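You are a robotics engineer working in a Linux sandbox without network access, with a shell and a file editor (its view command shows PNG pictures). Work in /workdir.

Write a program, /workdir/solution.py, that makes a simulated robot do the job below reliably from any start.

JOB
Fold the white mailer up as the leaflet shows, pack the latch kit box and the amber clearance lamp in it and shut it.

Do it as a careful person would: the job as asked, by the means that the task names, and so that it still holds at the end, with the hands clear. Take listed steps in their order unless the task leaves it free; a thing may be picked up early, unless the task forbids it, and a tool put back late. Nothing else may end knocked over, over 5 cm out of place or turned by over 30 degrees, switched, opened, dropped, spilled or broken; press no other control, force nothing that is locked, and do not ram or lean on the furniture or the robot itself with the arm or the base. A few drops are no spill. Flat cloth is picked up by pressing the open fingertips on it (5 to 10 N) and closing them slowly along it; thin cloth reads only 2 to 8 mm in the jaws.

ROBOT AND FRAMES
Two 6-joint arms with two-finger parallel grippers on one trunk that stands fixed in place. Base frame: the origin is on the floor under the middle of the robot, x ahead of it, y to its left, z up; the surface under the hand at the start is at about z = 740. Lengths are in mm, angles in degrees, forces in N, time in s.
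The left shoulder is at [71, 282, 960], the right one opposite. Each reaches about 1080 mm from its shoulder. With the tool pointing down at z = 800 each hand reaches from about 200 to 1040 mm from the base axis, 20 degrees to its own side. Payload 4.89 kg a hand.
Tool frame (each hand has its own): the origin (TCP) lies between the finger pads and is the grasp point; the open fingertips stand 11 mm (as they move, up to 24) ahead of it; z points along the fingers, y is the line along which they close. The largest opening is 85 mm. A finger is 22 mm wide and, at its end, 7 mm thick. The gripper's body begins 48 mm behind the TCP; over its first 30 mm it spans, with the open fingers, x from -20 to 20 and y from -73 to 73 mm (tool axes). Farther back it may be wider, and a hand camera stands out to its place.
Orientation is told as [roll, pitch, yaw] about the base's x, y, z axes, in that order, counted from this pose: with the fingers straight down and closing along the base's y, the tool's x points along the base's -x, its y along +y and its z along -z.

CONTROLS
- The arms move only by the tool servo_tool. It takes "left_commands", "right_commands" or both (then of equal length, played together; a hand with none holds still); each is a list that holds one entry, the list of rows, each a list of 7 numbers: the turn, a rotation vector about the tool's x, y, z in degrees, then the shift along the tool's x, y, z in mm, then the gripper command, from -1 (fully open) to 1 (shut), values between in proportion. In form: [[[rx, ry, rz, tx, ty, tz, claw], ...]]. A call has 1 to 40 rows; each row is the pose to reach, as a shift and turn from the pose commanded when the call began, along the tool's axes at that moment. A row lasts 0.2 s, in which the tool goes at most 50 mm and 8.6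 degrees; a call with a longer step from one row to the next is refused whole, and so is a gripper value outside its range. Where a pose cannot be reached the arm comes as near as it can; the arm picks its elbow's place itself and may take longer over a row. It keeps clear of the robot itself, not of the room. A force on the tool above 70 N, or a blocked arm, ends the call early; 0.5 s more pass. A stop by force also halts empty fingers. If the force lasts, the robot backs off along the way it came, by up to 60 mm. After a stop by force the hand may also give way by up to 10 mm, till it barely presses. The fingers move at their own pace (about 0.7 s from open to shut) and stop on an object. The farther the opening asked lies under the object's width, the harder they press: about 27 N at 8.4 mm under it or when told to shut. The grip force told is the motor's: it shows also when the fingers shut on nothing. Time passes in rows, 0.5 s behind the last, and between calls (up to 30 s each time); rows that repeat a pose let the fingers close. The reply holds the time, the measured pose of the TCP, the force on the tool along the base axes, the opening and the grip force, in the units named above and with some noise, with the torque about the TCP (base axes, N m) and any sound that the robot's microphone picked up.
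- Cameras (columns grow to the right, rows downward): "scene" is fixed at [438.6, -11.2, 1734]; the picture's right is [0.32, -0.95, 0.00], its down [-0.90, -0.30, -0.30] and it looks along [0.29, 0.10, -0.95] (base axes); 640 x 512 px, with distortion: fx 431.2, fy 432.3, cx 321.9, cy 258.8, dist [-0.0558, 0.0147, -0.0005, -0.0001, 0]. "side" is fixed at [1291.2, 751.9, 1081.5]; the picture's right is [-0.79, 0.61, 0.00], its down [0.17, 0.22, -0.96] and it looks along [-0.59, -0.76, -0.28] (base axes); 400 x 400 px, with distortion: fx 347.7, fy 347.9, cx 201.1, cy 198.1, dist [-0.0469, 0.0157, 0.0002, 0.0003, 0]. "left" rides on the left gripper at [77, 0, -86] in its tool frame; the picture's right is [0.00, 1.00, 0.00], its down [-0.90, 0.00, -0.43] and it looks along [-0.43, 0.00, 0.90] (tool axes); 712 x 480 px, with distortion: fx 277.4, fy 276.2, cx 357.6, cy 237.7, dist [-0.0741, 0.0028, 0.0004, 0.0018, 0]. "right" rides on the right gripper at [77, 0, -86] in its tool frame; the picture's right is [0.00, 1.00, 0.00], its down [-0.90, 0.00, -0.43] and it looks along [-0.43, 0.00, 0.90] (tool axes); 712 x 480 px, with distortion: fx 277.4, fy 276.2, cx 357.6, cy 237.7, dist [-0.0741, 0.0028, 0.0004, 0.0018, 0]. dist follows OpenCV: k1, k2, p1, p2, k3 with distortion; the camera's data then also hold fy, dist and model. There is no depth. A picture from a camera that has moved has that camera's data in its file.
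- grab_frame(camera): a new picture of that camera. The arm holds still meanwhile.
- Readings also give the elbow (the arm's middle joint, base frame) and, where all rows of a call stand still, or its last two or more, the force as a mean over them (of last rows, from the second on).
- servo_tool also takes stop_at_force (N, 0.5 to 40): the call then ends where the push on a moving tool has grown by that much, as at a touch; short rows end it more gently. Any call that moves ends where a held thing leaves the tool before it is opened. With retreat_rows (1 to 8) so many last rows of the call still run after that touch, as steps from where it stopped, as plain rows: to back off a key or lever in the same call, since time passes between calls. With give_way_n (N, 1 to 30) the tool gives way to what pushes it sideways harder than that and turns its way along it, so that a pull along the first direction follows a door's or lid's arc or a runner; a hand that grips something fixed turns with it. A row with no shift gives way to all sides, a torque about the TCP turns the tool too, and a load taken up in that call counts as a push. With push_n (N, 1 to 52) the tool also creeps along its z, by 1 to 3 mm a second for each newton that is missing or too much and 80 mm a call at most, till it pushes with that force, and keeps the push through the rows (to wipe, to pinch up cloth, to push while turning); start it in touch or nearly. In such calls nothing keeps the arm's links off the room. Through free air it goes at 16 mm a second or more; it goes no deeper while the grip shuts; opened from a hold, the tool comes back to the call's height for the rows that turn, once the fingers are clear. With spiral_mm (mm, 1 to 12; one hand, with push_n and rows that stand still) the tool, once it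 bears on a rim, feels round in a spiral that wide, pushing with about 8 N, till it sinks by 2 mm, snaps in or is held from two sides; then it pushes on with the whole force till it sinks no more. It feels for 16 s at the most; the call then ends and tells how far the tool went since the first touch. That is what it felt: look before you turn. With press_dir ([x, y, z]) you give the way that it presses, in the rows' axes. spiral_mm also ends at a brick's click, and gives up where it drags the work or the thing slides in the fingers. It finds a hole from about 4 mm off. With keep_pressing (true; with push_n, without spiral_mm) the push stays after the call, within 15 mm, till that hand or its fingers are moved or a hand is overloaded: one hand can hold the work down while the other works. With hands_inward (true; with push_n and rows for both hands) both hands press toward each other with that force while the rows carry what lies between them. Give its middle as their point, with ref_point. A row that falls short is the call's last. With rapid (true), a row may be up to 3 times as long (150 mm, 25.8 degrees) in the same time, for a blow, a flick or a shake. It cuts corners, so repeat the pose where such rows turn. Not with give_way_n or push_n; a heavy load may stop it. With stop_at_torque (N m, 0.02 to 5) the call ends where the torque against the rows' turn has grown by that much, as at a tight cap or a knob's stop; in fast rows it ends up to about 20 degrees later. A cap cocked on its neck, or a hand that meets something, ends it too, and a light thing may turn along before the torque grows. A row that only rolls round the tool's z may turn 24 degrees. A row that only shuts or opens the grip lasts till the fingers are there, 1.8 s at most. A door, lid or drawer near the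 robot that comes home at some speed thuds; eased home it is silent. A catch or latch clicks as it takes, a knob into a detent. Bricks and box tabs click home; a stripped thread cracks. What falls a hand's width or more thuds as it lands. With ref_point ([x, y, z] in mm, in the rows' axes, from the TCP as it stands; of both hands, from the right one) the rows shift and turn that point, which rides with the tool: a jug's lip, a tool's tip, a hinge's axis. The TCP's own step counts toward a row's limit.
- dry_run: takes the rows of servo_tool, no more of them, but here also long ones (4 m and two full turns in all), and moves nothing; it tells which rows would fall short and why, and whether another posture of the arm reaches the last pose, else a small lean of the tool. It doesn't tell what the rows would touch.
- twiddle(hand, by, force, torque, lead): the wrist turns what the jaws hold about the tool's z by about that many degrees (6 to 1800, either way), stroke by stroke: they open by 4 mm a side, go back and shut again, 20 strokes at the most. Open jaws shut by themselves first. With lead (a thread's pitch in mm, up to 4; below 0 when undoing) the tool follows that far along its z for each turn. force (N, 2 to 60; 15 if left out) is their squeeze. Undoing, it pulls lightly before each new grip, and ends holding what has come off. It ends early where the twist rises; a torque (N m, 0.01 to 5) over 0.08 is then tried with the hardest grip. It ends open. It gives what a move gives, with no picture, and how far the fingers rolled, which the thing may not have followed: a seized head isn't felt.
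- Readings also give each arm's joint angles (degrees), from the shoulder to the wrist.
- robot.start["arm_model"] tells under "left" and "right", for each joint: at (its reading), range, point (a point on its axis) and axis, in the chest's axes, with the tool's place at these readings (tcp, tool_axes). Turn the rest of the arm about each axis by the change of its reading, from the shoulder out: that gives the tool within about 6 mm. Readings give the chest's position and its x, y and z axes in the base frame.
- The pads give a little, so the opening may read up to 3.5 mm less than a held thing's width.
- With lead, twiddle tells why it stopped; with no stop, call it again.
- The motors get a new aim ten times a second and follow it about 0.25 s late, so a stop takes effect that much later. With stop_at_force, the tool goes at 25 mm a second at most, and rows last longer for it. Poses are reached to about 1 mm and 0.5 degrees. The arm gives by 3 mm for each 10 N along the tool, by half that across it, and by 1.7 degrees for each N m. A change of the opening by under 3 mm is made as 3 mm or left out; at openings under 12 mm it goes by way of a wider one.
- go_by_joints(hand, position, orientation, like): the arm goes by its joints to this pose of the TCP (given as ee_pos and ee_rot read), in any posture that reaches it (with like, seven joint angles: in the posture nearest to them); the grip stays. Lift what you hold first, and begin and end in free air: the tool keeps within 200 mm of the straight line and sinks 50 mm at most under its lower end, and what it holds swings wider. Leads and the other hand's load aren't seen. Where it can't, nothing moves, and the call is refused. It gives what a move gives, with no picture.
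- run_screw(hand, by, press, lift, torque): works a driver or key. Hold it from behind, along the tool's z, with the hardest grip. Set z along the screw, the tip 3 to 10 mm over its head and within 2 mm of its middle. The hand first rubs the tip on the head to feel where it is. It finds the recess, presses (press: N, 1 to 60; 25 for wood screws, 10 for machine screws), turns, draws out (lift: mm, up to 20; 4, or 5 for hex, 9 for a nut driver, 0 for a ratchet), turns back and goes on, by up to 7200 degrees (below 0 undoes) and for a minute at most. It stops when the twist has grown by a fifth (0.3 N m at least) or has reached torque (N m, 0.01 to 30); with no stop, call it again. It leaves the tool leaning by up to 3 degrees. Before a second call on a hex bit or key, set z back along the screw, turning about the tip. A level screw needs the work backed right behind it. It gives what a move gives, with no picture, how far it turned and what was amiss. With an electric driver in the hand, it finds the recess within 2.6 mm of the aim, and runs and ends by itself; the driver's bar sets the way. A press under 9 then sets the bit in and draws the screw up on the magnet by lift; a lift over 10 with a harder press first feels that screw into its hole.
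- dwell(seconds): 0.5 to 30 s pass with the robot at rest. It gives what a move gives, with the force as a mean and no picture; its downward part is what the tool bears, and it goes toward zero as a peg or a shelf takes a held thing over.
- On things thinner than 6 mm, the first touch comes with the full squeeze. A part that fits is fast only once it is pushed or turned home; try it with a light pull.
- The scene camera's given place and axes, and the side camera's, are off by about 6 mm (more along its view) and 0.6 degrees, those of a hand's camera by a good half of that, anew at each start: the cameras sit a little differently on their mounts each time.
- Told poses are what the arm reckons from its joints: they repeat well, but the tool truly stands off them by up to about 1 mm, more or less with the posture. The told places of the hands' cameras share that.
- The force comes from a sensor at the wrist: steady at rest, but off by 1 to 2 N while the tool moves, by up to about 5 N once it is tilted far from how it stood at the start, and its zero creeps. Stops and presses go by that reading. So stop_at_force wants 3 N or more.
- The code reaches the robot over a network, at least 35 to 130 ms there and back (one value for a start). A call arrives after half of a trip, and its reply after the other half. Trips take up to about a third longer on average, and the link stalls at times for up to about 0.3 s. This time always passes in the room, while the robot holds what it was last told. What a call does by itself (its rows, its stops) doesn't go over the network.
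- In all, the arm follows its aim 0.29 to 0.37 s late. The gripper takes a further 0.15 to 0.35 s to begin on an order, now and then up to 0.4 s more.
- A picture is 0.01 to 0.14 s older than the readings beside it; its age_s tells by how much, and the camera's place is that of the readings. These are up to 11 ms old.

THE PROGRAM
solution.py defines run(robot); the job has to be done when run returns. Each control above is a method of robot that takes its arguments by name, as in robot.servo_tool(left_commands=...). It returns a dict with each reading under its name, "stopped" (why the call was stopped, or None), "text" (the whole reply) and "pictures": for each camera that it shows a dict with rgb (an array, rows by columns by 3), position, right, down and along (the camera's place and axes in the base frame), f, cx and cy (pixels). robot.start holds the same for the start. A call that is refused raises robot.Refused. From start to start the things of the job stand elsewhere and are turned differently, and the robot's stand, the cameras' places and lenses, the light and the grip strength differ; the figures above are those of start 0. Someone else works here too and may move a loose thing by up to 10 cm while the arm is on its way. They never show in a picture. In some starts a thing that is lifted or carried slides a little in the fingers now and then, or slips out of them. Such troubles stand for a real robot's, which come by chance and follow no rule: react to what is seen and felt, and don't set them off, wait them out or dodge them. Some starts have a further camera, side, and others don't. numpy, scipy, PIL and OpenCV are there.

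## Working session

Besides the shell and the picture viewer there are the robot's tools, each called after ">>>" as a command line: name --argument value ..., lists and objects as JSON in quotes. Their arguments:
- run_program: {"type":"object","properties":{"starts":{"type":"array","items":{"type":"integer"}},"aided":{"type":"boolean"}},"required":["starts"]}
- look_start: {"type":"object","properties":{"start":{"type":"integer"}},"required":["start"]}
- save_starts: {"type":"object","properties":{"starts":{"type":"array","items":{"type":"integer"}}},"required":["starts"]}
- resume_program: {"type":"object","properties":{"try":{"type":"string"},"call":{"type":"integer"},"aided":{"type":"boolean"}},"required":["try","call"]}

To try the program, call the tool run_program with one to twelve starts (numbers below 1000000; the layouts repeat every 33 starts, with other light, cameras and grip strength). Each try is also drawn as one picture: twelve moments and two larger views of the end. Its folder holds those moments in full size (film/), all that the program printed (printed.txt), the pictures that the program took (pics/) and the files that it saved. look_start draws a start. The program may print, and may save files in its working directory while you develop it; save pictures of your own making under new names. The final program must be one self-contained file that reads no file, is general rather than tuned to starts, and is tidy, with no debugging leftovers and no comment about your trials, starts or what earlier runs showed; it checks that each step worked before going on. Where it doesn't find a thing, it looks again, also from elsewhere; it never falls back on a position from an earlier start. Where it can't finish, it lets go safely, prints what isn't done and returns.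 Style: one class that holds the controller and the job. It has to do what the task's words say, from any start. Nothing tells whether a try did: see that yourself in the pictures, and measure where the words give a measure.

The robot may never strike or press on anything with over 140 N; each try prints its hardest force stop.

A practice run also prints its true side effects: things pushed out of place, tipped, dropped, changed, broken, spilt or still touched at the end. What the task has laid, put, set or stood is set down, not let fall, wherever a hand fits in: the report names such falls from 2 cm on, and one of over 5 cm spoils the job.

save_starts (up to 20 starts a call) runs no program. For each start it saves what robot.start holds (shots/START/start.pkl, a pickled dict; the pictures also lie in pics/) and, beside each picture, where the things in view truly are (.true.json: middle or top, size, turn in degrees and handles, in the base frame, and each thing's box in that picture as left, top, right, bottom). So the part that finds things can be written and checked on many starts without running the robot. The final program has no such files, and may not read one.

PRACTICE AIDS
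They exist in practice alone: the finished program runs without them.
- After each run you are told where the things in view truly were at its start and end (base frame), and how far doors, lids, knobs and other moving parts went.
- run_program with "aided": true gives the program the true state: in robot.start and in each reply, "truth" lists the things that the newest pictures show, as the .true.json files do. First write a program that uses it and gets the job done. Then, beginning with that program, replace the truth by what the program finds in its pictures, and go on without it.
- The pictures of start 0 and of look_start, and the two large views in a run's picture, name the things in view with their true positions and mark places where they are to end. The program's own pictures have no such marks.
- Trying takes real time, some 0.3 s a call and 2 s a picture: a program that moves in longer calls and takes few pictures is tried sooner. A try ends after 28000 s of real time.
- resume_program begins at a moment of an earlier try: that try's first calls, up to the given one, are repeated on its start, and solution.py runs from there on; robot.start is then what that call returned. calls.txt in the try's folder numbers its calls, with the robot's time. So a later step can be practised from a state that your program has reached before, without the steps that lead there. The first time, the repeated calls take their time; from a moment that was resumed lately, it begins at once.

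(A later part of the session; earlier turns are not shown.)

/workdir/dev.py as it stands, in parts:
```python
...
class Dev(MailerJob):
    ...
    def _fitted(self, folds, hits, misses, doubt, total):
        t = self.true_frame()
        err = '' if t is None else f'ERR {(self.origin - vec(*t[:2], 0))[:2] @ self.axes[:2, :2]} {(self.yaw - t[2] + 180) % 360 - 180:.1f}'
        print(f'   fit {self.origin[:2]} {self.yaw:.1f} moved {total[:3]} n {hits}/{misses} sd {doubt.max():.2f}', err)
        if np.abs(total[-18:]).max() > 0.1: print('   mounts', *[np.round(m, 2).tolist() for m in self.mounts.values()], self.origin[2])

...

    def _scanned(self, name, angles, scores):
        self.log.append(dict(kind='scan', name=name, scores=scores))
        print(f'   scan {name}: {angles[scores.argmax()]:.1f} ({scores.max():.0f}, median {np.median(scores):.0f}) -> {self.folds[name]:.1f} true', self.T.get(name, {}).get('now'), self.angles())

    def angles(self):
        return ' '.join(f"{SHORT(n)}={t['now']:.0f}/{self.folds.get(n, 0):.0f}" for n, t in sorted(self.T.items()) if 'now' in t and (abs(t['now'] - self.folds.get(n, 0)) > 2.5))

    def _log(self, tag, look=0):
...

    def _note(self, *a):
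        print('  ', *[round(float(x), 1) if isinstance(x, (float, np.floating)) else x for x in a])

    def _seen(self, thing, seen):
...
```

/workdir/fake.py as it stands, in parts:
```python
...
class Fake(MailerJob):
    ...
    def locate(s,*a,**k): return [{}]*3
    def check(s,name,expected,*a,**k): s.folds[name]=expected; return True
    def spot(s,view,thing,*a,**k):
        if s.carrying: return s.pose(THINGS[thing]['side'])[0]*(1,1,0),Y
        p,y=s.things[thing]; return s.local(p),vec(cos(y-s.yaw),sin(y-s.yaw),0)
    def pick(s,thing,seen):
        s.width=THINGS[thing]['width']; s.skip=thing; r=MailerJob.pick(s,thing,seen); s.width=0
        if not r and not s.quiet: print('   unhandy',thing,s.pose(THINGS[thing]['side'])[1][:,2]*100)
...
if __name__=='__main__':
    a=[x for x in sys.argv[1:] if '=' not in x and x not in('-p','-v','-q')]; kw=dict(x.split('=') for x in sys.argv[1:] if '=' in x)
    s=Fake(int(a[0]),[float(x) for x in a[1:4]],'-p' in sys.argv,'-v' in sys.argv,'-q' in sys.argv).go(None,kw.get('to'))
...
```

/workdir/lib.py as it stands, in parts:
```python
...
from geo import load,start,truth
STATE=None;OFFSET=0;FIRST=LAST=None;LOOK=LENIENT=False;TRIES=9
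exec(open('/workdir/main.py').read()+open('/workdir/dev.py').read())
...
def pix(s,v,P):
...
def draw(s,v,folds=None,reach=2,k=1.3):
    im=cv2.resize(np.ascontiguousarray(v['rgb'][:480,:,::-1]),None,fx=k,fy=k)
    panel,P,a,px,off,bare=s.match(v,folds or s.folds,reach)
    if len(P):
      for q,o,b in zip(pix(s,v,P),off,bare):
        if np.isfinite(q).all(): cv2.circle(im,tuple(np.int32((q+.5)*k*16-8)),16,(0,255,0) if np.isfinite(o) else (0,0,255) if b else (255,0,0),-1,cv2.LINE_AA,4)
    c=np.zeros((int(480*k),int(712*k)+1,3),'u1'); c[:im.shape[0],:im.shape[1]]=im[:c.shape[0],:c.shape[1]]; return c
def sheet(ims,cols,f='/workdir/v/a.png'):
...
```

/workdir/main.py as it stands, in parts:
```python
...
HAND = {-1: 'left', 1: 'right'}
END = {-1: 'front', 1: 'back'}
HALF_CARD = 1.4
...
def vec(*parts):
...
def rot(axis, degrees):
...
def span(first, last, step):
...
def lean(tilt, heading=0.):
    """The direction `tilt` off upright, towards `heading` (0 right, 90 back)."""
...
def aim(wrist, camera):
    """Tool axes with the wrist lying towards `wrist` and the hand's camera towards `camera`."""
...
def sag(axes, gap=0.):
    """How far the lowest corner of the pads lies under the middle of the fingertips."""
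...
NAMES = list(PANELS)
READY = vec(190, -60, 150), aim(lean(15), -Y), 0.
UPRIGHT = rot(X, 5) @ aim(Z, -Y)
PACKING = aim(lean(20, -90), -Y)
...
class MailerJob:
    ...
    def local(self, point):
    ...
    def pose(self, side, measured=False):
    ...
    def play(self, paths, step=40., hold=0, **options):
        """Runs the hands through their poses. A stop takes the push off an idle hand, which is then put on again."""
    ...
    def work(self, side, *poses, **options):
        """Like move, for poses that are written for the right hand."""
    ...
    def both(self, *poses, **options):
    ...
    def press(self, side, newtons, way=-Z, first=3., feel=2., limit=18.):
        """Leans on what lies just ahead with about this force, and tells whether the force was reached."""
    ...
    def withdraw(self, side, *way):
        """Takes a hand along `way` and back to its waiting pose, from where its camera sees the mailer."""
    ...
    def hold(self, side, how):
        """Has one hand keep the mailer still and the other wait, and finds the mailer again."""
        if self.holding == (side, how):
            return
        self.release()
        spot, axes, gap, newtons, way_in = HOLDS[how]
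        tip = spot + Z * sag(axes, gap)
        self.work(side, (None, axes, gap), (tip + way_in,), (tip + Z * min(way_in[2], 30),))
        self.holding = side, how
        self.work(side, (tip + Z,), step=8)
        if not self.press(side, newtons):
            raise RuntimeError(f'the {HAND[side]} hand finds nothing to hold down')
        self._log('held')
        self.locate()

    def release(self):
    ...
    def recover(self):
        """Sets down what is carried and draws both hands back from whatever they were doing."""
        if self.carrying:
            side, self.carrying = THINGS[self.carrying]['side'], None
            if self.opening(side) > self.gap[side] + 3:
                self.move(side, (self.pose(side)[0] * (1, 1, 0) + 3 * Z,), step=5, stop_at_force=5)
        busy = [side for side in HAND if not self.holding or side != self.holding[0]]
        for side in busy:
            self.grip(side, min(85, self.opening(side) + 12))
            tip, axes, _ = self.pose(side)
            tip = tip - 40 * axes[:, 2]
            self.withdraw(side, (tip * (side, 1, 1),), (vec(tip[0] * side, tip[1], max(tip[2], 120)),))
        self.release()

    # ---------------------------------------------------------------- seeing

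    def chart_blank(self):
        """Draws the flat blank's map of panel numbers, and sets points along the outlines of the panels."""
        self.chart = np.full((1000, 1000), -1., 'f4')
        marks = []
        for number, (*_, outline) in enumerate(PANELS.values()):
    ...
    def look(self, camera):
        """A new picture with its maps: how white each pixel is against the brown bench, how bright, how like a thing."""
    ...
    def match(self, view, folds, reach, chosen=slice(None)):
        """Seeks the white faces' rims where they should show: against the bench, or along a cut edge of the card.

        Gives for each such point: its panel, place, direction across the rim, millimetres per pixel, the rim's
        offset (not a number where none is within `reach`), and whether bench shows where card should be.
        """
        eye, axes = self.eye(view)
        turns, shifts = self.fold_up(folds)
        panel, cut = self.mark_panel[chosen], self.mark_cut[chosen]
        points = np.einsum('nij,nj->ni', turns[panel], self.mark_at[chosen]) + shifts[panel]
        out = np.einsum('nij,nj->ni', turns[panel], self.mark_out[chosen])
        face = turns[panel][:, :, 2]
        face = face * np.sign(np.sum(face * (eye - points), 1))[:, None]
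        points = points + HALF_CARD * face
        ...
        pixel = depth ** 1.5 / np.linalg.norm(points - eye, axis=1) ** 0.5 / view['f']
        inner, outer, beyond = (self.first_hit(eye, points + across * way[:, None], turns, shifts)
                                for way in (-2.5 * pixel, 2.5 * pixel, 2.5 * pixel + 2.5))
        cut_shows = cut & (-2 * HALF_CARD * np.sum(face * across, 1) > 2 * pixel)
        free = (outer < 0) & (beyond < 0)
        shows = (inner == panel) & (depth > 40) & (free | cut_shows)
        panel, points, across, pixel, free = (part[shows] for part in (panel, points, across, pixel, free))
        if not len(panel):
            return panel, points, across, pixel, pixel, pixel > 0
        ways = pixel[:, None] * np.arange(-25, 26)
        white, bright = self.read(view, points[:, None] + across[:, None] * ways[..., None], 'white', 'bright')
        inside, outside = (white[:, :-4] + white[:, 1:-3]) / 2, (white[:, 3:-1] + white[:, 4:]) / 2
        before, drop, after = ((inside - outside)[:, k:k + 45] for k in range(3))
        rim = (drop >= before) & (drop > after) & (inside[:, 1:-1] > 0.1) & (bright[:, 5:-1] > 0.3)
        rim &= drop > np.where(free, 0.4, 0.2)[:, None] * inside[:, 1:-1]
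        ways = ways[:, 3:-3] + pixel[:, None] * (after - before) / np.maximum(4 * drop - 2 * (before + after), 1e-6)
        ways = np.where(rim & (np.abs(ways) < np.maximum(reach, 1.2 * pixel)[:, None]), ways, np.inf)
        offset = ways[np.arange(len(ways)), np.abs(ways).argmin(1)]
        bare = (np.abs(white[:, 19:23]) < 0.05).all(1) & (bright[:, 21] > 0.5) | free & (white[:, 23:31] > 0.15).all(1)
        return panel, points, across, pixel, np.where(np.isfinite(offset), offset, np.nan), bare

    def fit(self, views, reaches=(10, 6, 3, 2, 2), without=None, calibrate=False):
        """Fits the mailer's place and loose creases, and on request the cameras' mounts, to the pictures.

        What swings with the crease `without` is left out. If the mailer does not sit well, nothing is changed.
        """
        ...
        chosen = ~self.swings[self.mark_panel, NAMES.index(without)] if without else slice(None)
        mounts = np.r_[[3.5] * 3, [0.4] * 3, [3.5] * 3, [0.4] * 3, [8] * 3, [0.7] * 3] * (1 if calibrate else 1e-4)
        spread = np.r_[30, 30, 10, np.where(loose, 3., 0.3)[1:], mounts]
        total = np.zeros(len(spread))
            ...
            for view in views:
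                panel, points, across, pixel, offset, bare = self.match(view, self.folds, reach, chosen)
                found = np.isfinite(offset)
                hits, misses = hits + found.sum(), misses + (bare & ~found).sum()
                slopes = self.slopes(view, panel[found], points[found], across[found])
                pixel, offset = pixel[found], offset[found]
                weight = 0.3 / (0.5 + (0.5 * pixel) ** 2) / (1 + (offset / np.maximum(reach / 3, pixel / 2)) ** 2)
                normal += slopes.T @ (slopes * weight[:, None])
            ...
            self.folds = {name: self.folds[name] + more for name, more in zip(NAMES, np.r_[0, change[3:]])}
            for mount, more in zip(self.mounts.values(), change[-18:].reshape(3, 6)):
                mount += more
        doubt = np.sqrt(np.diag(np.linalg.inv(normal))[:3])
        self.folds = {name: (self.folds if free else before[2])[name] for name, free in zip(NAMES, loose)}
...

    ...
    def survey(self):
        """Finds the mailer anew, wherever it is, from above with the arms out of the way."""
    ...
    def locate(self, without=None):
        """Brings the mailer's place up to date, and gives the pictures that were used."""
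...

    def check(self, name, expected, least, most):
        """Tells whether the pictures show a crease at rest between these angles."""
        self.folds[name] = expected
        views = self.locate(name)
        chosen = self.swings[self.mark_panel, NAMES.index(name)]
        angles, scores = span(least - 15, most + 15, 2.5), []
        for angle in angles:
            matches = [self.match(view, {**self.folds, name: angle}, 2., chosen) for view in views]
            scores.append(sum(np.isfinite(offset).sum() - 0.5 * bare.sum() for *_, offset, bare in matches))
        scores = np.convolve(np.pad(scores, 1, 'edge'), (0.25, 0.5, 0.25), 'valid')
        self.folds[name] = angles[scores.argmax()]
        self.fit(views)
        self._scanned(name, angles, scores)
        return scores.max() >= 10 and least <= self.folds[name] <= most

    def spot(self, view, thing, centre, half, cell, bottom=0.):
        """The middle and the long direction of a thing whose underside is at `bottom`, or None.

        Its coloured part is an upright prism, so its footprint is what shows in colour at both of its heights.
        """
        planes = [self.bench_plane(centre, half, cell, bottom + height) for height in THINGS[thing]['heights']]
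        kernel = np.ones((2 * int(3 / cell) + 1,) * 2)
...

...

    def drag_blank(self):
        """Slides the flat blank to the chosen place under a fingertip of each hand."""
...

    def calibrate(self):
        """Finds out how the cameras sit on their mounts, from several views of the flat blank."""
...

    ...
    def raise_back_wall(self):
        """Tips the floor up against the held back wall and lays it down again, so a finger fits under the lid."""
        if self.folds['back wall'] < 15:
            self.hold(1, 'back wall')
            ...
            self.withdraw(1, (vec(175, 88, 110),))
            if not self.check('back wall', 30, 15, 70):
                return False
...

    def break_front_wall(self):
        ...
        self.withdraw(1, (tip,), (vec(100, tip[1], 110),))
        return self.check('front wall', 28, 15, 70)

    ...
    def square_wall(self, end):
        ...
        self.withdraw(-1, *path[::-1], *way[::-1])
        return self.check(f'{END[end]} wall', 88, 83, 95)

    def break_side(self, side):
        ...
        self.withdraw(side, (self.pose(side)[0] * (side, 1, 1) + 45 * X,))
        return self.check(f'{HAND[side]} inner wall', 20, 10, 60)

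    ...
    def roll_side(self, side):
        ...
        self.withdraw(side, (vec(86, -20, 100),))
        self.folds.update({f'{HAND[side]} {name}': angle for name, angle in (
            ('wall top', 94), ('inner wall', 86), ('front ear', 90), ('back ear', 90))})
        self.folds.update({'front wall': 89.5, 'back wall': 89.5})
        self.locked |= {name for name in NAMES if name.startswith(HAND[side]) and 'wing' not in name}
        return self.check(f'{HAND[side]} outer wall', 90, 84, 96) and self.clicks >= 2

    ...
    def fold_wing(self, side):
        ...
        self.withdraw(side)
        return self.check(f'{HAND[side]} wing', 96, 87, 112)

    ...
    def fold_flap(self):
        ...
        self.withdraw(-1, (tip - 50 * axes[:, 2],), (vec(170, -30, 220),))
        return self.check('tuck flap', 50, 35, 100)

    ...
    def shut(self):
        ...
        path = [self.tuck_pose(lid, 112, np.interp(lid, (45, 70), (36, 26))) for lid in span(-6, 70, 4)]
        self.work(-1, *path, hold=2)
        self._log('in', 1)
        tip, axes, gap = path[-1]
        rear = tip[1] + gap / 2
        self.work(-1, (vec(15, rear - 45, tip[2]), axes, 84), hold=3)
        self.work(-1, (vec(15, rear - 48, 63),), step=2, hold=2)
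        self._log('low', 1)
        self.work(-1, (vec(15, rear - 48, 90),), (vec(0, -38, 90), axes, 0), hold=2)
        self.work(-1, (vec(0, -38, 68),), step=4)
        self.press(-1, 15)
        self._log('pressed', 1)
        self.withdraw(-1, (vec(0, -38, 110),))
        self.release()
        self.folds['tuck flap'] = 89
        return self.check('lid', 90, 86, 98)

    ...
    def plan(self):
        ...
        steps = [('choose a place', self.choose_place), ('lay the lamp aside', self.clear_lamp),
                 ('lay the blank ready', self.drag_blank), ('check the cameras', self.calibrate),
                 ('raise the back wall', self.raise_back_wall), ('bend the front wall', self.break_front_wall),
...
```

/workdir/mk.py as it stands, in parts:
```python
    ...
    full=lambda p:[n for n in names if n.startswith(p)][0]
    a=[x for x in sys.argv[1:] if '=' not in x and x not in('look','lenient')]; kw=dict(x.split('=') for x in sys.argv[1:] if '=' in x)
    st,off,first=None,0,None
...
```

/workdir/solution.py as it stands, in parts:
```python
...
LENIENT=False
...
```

View /workdir/v/a.png

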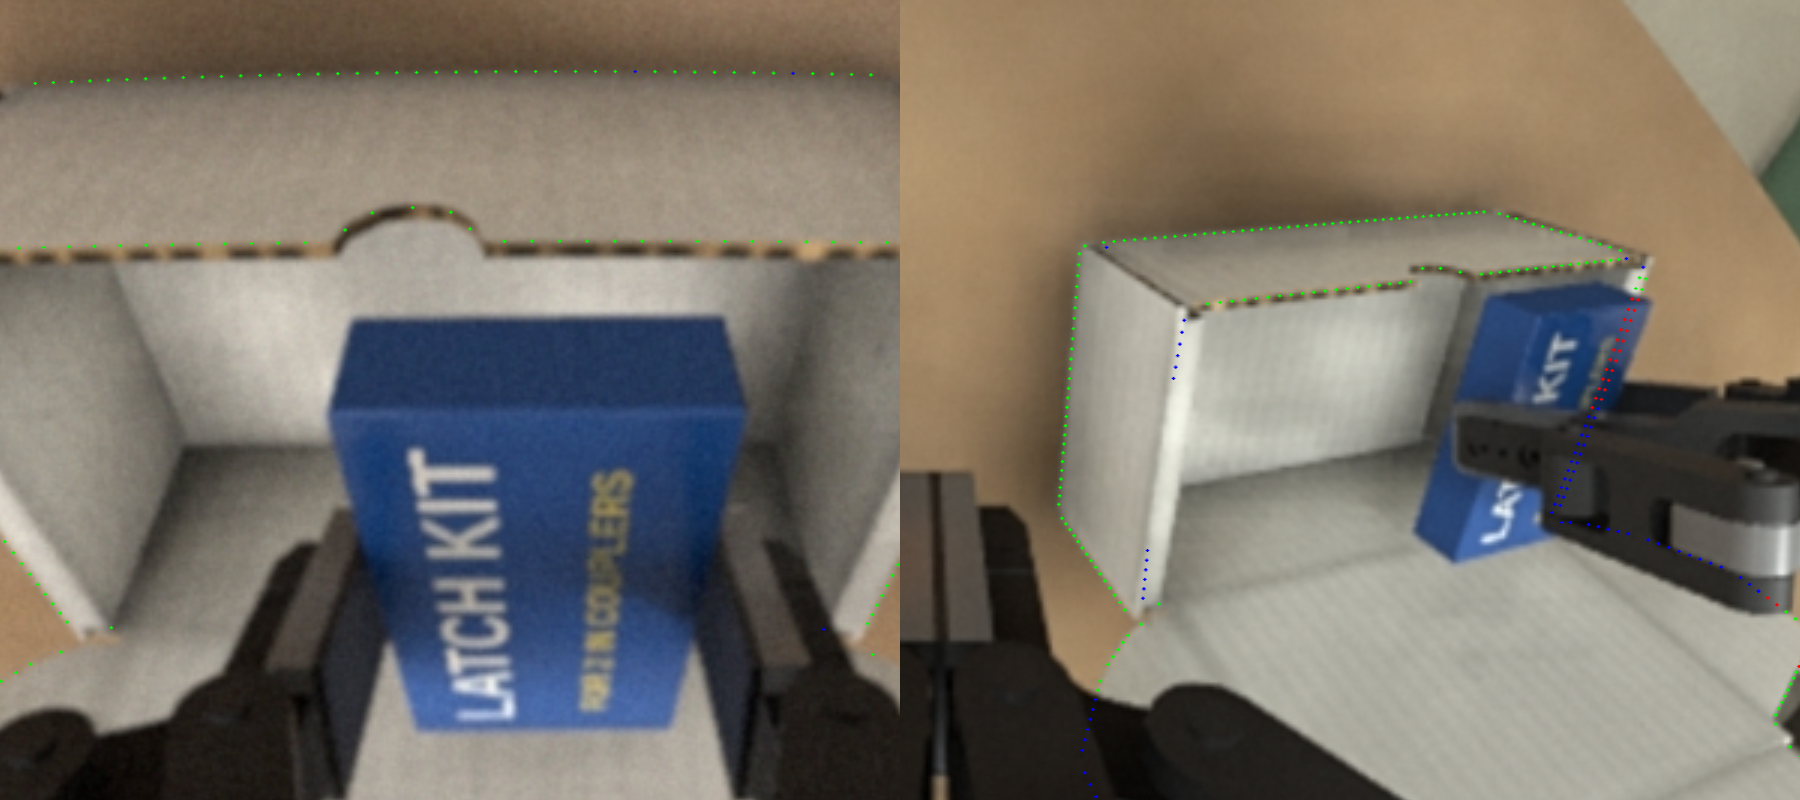

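```bash
cd /workdir && python3 - <<'E'
s=open('main.py').read()
def rep(a,b):
    global s
    assert s.count(a)==1,a
    s=s.replace(a,b)
rep("""        bare = (np.abs(white[:, 19:23]) < 0.05).all(1) & (bright[:, 21] > 0.5) | free & (white[:, 23:31] > 0.15).all(1)
        return panel, points, across, pixel, np.where(np.isfinite(offset), offset, np.nan), bare
""","""        bare = (np.abs(white[:, 19:23]) < 0.05).all(1) & (bright[:, 21] > 0.5)
        covered = free & (white[:, 23:31] > 0.15).all(1)
        found = np.isfinite(offset)
        return [part[found] for part in (panel, points, across, pixel, offset)], (bare & ~found).sum(), covered.sum()
""")
rep("            return panel, points, across, pixel, pixel, pixel > 0\n","            return (panel, points, across, pixel, pixel), 0, 0\n")
rep("""        Gives for each such point: its panel, place, direction across the rim, millimetres per pixel, the rim's
        offset (not a number where none is within `reach`), and whether bench shows where card should be.
""","""        Gives for each point with a rim within `reach`: its panel, place, direction across the rim, millimetres per
        pixel and the rim's offset. Then, at how many points bench shows instead of card, and card instead of bench.
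""")
rep("""                panel, points, across, pixel, offset, bare = self.match(view, self.folds, reach, chosen)
                found = np.isfinite(offset)
                hits, misses = hits + found.sum(), misses + (bare & ~found).sum()
                slopes = self.slopes(view, panel[found], points[found], across[found])
                pixel, offset = pixel[found], offset[found]
""","""                (panel, points, across, pixel, offset), bare, _ = self.match(view, self.folds, reach, chosen)
                hits, misses = hits + len(panel), misses + bare
                slopes = self.slopes(view, panel, points, across)
""")
a=s.index("    def check(self"); b=s.index("    def spot(self")
s=s[:a]+'''    def check(self, name, expected, least, most):
        """Tells whether the pictures show a crease at rest between these angles; in doubt it looks from elsewhere."""
        self.folds[name] = expected
        views, angles = self.locate(name), span(0, most, 2.5)
        for side in (*[side for side in HAND if not self.holding or side != self.holding[0]], None):
            scores = [sum(len(rims[0]) - (bare + covered) / 2
                          for rims, bare, covered in (self.match(view, {**self.folds, name: angle}, 2.) for view in views))
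                      for angle in angles]
            scores = np.convolve(np.pad(scores, 1, 'edge'), (0.25, 0.5, 0.25), 'valid')
            lead = scores[angles >= least].max() - scores[angles < least].max()
            self._scanned(name, angles, scores, lead)
            if lead > 5 or not side:
                break
            self.work(side, PEEK, hold=3)
            views.append(self.look(HAND[side]))
            self.withdraw(side)
        self.folds[name] = angles[scores.argmax()]
        self.fit(views)
        return lead > 0

'''+s[b:]
rep("UPRIGHT = rot","PEEK = vec(190, 0, 180), aim(lean(45), Z), 0.\nUPRIGHT = rot")
rep("""        self.work(side, (None, axes, gap), (tip + way_in,), (tip + Z * min(way_in[2], 30),))
        self.holding = side, how
        self.work(side, (tip + Z,), step=8)
""","""        self.work(side, (None, axes, gap), (tip + way_in,), hold=2)
        self.locate()
        self.work(side, (tip + way_in,), (tip + Z * min(way_in[2], 30),))
        self.holding = side, how
        self.work(side, (tip + Z,), step=8)
""")
# roll ending
rep("""        self.folds.update({f'{HAND[side]} {name}': angle for name, angle in (
            ('wall top', 94), ('inner wall', 86), ('front ear', 90), ('back ear', 90))})
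        self.folds.update({'front wall': 89.5, 'back wall': 89.5})
        self.locked |= {name for name in NAMES if name.startswith(HAND[side]) and 'wing' not in name}
        return self.check(f'{HAND[side]} outer wall', 90, 84, 96) and self.clicks >= 2""",
"""        locked = {f'{HAND[side]} {name}': angle for name, angle in LOCKED.items()}
        self.folds.update(locked)
        if not self.check(f'{HAND[side]} outer wall', 89.6, 80, 92) or self.clicks < 2:
            return False
        self.folds.update(locked)
        self.locked |= set(locked)
        return self.locate()""")
rep("READY = vec(190","LOCKED = {'outer wall': 89.6, 'wall top': 92.7, 'inner wall': 86.7, 'front ear': 89.5, 'back ear': 89.5}\nREADY = vec(190")
rep("self.check('back wall', 30, 15, 70)","self.check('back wall', 20, 13, 60)")
rep("self.folds['back wall'] < 15","self.folds['back wall'] < 13")
rep("self.check('front wall', 28, 15, 70)","self.check('front wall', 26, 15, 60)")
rep("self.check(f'{HAND[side]} wing', 96, 87, 112)","self.check(f'{HAND[side]} wing', 95, 87, 105)")
rep("self.check('tuck flap', 50, 35, 100)","self.check('tuck flap', 50, 30, 70)")
rep("self.check('lid', 90, 86, 98)","self.check('lid', 91, 85, 92)")
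rep("self.check(f'{END[end]} wall', 88, 83, 95)","self.check(f'{END[end]} wall', 89, 82, 95)")
rep("self.check(f'{HAND[side]} inner wall', 20, 10, 60)","self.check(f'{HAND[side]} inner wall', 19, 10, 50)")
# shut
rep("""        self.work(-1, *path, hold=2)
        self._log('in', 1)
        tip, axes, gap = path[-1]
        rear = tip[1] + gap / 2
        self.work(-1, (vec(15, rear - 45, tip[2]), axes, 84), hold=3)
        self.work(-1, (vec(15, rear - 48, 63),), step=2, hold=2)
        self._log('low', 1)
        self.work(-1, (vec(15, rear - 48, 90),), (vec(0, -38, 90), axes, 0), hold=2)
        self.work(-1, (vec(0, -38, 68),), step=4)
        self.press(-1, 15)
        self._log('pressed', 1)
        self.withdraw(-1, (vec(0, -38, 110),))
""","""        (_, y, _), axes, gap = path[-1]
        self.work(-1, *path, (vec(15, y, 70),), (vec(15, y, 67),), hold=2)
        self._log('in', 1)
        y += gap / 2 - 48
        self.work(-1, (vec(15, y + 3, 67), axes, 84), hold=3)
        self.work(-1, (vec(15, y, 62),), step=2, hold=2)
        self._log('low', 1)
        self.work(-1, (vec(15, y, 90),), (vec(18, -38, 90), axes, 0), hold=2)
        self.work(-1, (vec(18, -38, 68),), step=4)
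        self.press(-1, 15)
        self._log('pressed', 1)
        self.withdraw(-1, (vec(18, -38, 110),))
""")
# slide
a=s.index("    def drag_blank(self"); b=s.index("    def calibrate(self")
s=s[:a]+'''    def displacement(self):
        """The shift and the turn that would take the mailer to the chosen place."""
        place, yaw = self.goal
        return self.local(place) * (1, 1, 0), (yaw - self.yaw + 180) % 360 - 180

    def slide(self):
        """Slides the mailer to the chosen place under a fingertip of each hand. On the flat blank they feel its height."""
        for passes in range(7):
            self.survey()
            way, turn = self.displacement()
            self._note('drag', way, turn)
            if passes and np.linalg.norm(way) < 12 and abs(turn) < 3:
                return True
            turn, near, flat = np.clip(1.15 * turn, -55, 55), -X @ self.axes, not any(self.folds.values())
            right = rot(Z, -turn / 2) @ (-Y @ self.axes)
            axes, tips = {side: aim(Z + 0.2 * side * right + 0.15 * near, near) for side in HAND}, {}
            for side, hand in HAND.items():
                spot = vec(90 * side, -10, 63) if f'{hand} outer wall' in self.locked else vec(180 * side, 0, 0)
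                tips[side] = (40 * Y + 130 * side * right if flat else spot) + Z * (HALF_CARD + sag(axes[side]))
            self.play({side: [(tips[side] + 110 * Z, axes[side], 0), (tips[side] + 25 * Z,)] for side in HAND})
            self.play({side: [(tips[side] + 5 * Z,)] for side in HAND}, step=8)
            if not all([self.press(side, 10) for side in HAND]):
                raise RuntimeError('the fingers do not reach the mailer')
            if flat:
                self.origin = self.origin + Z * np.mean([self.pose(side, True)[0][2] - tips[side][2] for side in HAND])
            self._log('pressed')
            tips = {side: self.pose(side)[0] for side in HAND}
            self.play({side: [(1.1 * way * k + rot(Z, turn * k ** 1.5) @ tips[side],) for k in span(0, 1, 0.04)]
                       for side in HAND}, hold=2)
            self._log('dragged')
            self.play({side: [(self.pose(side)[0] + 100 * Z,)] for side in HAND})
        return False

'''+s[b:]
rep("self.drag_blank)","self.slide)")
rep("""(vec(tip[0] * side, tip[1], max(tip[2], 120)),))
        self.release()
""","""(vec(tip[0] * side, tip[1], max(tip[2], 120)),))
        self.release()
        if any(mount.any() for mount in self.mounts.values()):
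            self.survey()
            way, turn = self.displacement()
            if np.linalg.norm(way) > 30 or abs(turn) > 8:
                self.slide()
            self.both(READY)
""")
rep('''"""Sets down what is carried and draws both hands back from whatever they were doing."""''','''"""Sets down what is carried, draws both hands back, finds the mailer anew and puts it back in its place."""''')
rep("mounts = np.r_[[3.5] * 3, [0.4] * 3, [3.5] * 3, [0.4] * 3, [8] * 3, [0.7] * 3] * (1 if calibrate else 1e-4)","mounts = np.repeat((3.5, 0.4, 3.5, 0.4, 8, 0.7), 3) * (1 if calibrate else 1e-4)")
rep("""            for mount, more in zip(self.mounts.values(), change[-18:].reshape(3, 6)):
                mount += more
""","""            for mount, more in zip(self.mounts.values(), change[-18:].reshape(3, 6) * calibrate):
                mount += more
""")
open('main.py','w').write(s)
s=open('dev.py').read()
a=s.index("    def _scanned("); b=s.index("    def angles(")
s=s[:a]+'''    def _scanned(self, name, angles, scores, lead):
        self.log.append(dict(kind='scan', name=name, scores=scores))
        print(f'   scan {name}: {angles[scores.argmax()]:.1f} lead {lead:.0f} true', self.T.get(name, {}).get('now'), self.angles())

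'''+s[b:]
rep("""        print(f'   fit {self.origin[:2]}""","""        if t is not None and not VERBOSE and np.linalg.norm(self.origin[:2] - t[:2]) < 1.5 and np.abs(total[:3]).max() < 2 and misses < 0.1 * hits: return
        print(f'   fit {self.origin[:2]}""")
rep("""    def _note(self, *a):
""","""    def _note(self, *a):
        if not VERBOSE and a[0] in ('search', 'blob'): return
""")
open('dev.py','w').write(s)
s=open('mk.py').read()
rep("('look','lenient')","('look','lenient','-v')")
rep("""\\nTRIES=""","""\\nVERBOSE={"-v" in sys.argv}\\nTRIES=""")
open('mk.py','w').write(s)
s=open('lib.py').read(); rep("LOOK=LENIENT=False","LOOK=LENIENT=False;VERBOSE=True")
a=s.index("    panel,P,a,px,off,bare=s.match"); b=s.index("    c=np.zeros")
s=s[:a]+'''    found=s.match(v,folds or s.folds,reach)[0][1]
    read=s.read; every=[]
    s.read=lambda v,P,*m:(every.append(P[:,25]),read(v,P,*m))[1]; s.match(v,folds or s.folds,reach); del s.read
    for P,col in ((every[0] if every else [],(0,0,255)),(found,(0,255,0))):
      if len(P):
        for q in pix(s,v,P):
          if np.isfinite(q).all(): cv2.circle(im,tuple(np.int32((q+.5)*k*16-8)),16,col,-1,cv2.LINE_AA,4)
'''+s[b:]
open('lib.py','w').write(s)
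s=open('fake.py').read()
rep("def check(s,name,expected,*a,**k): s.folds[name]=expected; return True","""def check(s,name,expected,*a,**k):
        s.folds[name]=expected
        if 'peek' in sys.argv:
            for h in HAND:
                if not s.holding or h!=s.holding[0]: s.work(h,PEEK); s.withdraw(h)
        return True""")
rep("('-p','-v','-q')","('-p','-v','-q','peek')")
open('fake.py','w').write(s)
E
python3 fake.py 17 655 -10 -105 -p peek | grep -v "pad-"; python3 fake.py 29 600 80 -105 peek -q;  python3 fake.py 22 680 20 -107 peek -q; python3 mk.py tries=3
```

```text
raise the back wall/back 1: l.armlow:33@12.0
raise the back wall/back 2: r.LEAF:30@1.19 r.block-table:6@1.19
bend the front wall/front 1: GRIPPERS:23@8.11
pack the latch kit box/pack: l.link-lin:5@11.0
pack the amber clearance lamp/pack: r.link-rtop:4@11.0 r.link-rin:4@11.0
['17', '655', '-10', '-105'] seconds 829 
['29', '600', '80', '-105'] seconds 831 {'l.armlow': (31, 'raise the back wall/back 1'), 'GRIPPERS': (17, 'shut the lid/shut'), 'ARMS': (34, 'raise the front wall/front 2')}
['22', '680', '20', '-107'] seconds 845 {'l.armlow': (6, 'pack the latch kit box/pack'), 'GRIPPERS': (17, 'shut the lid/shut')}
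```

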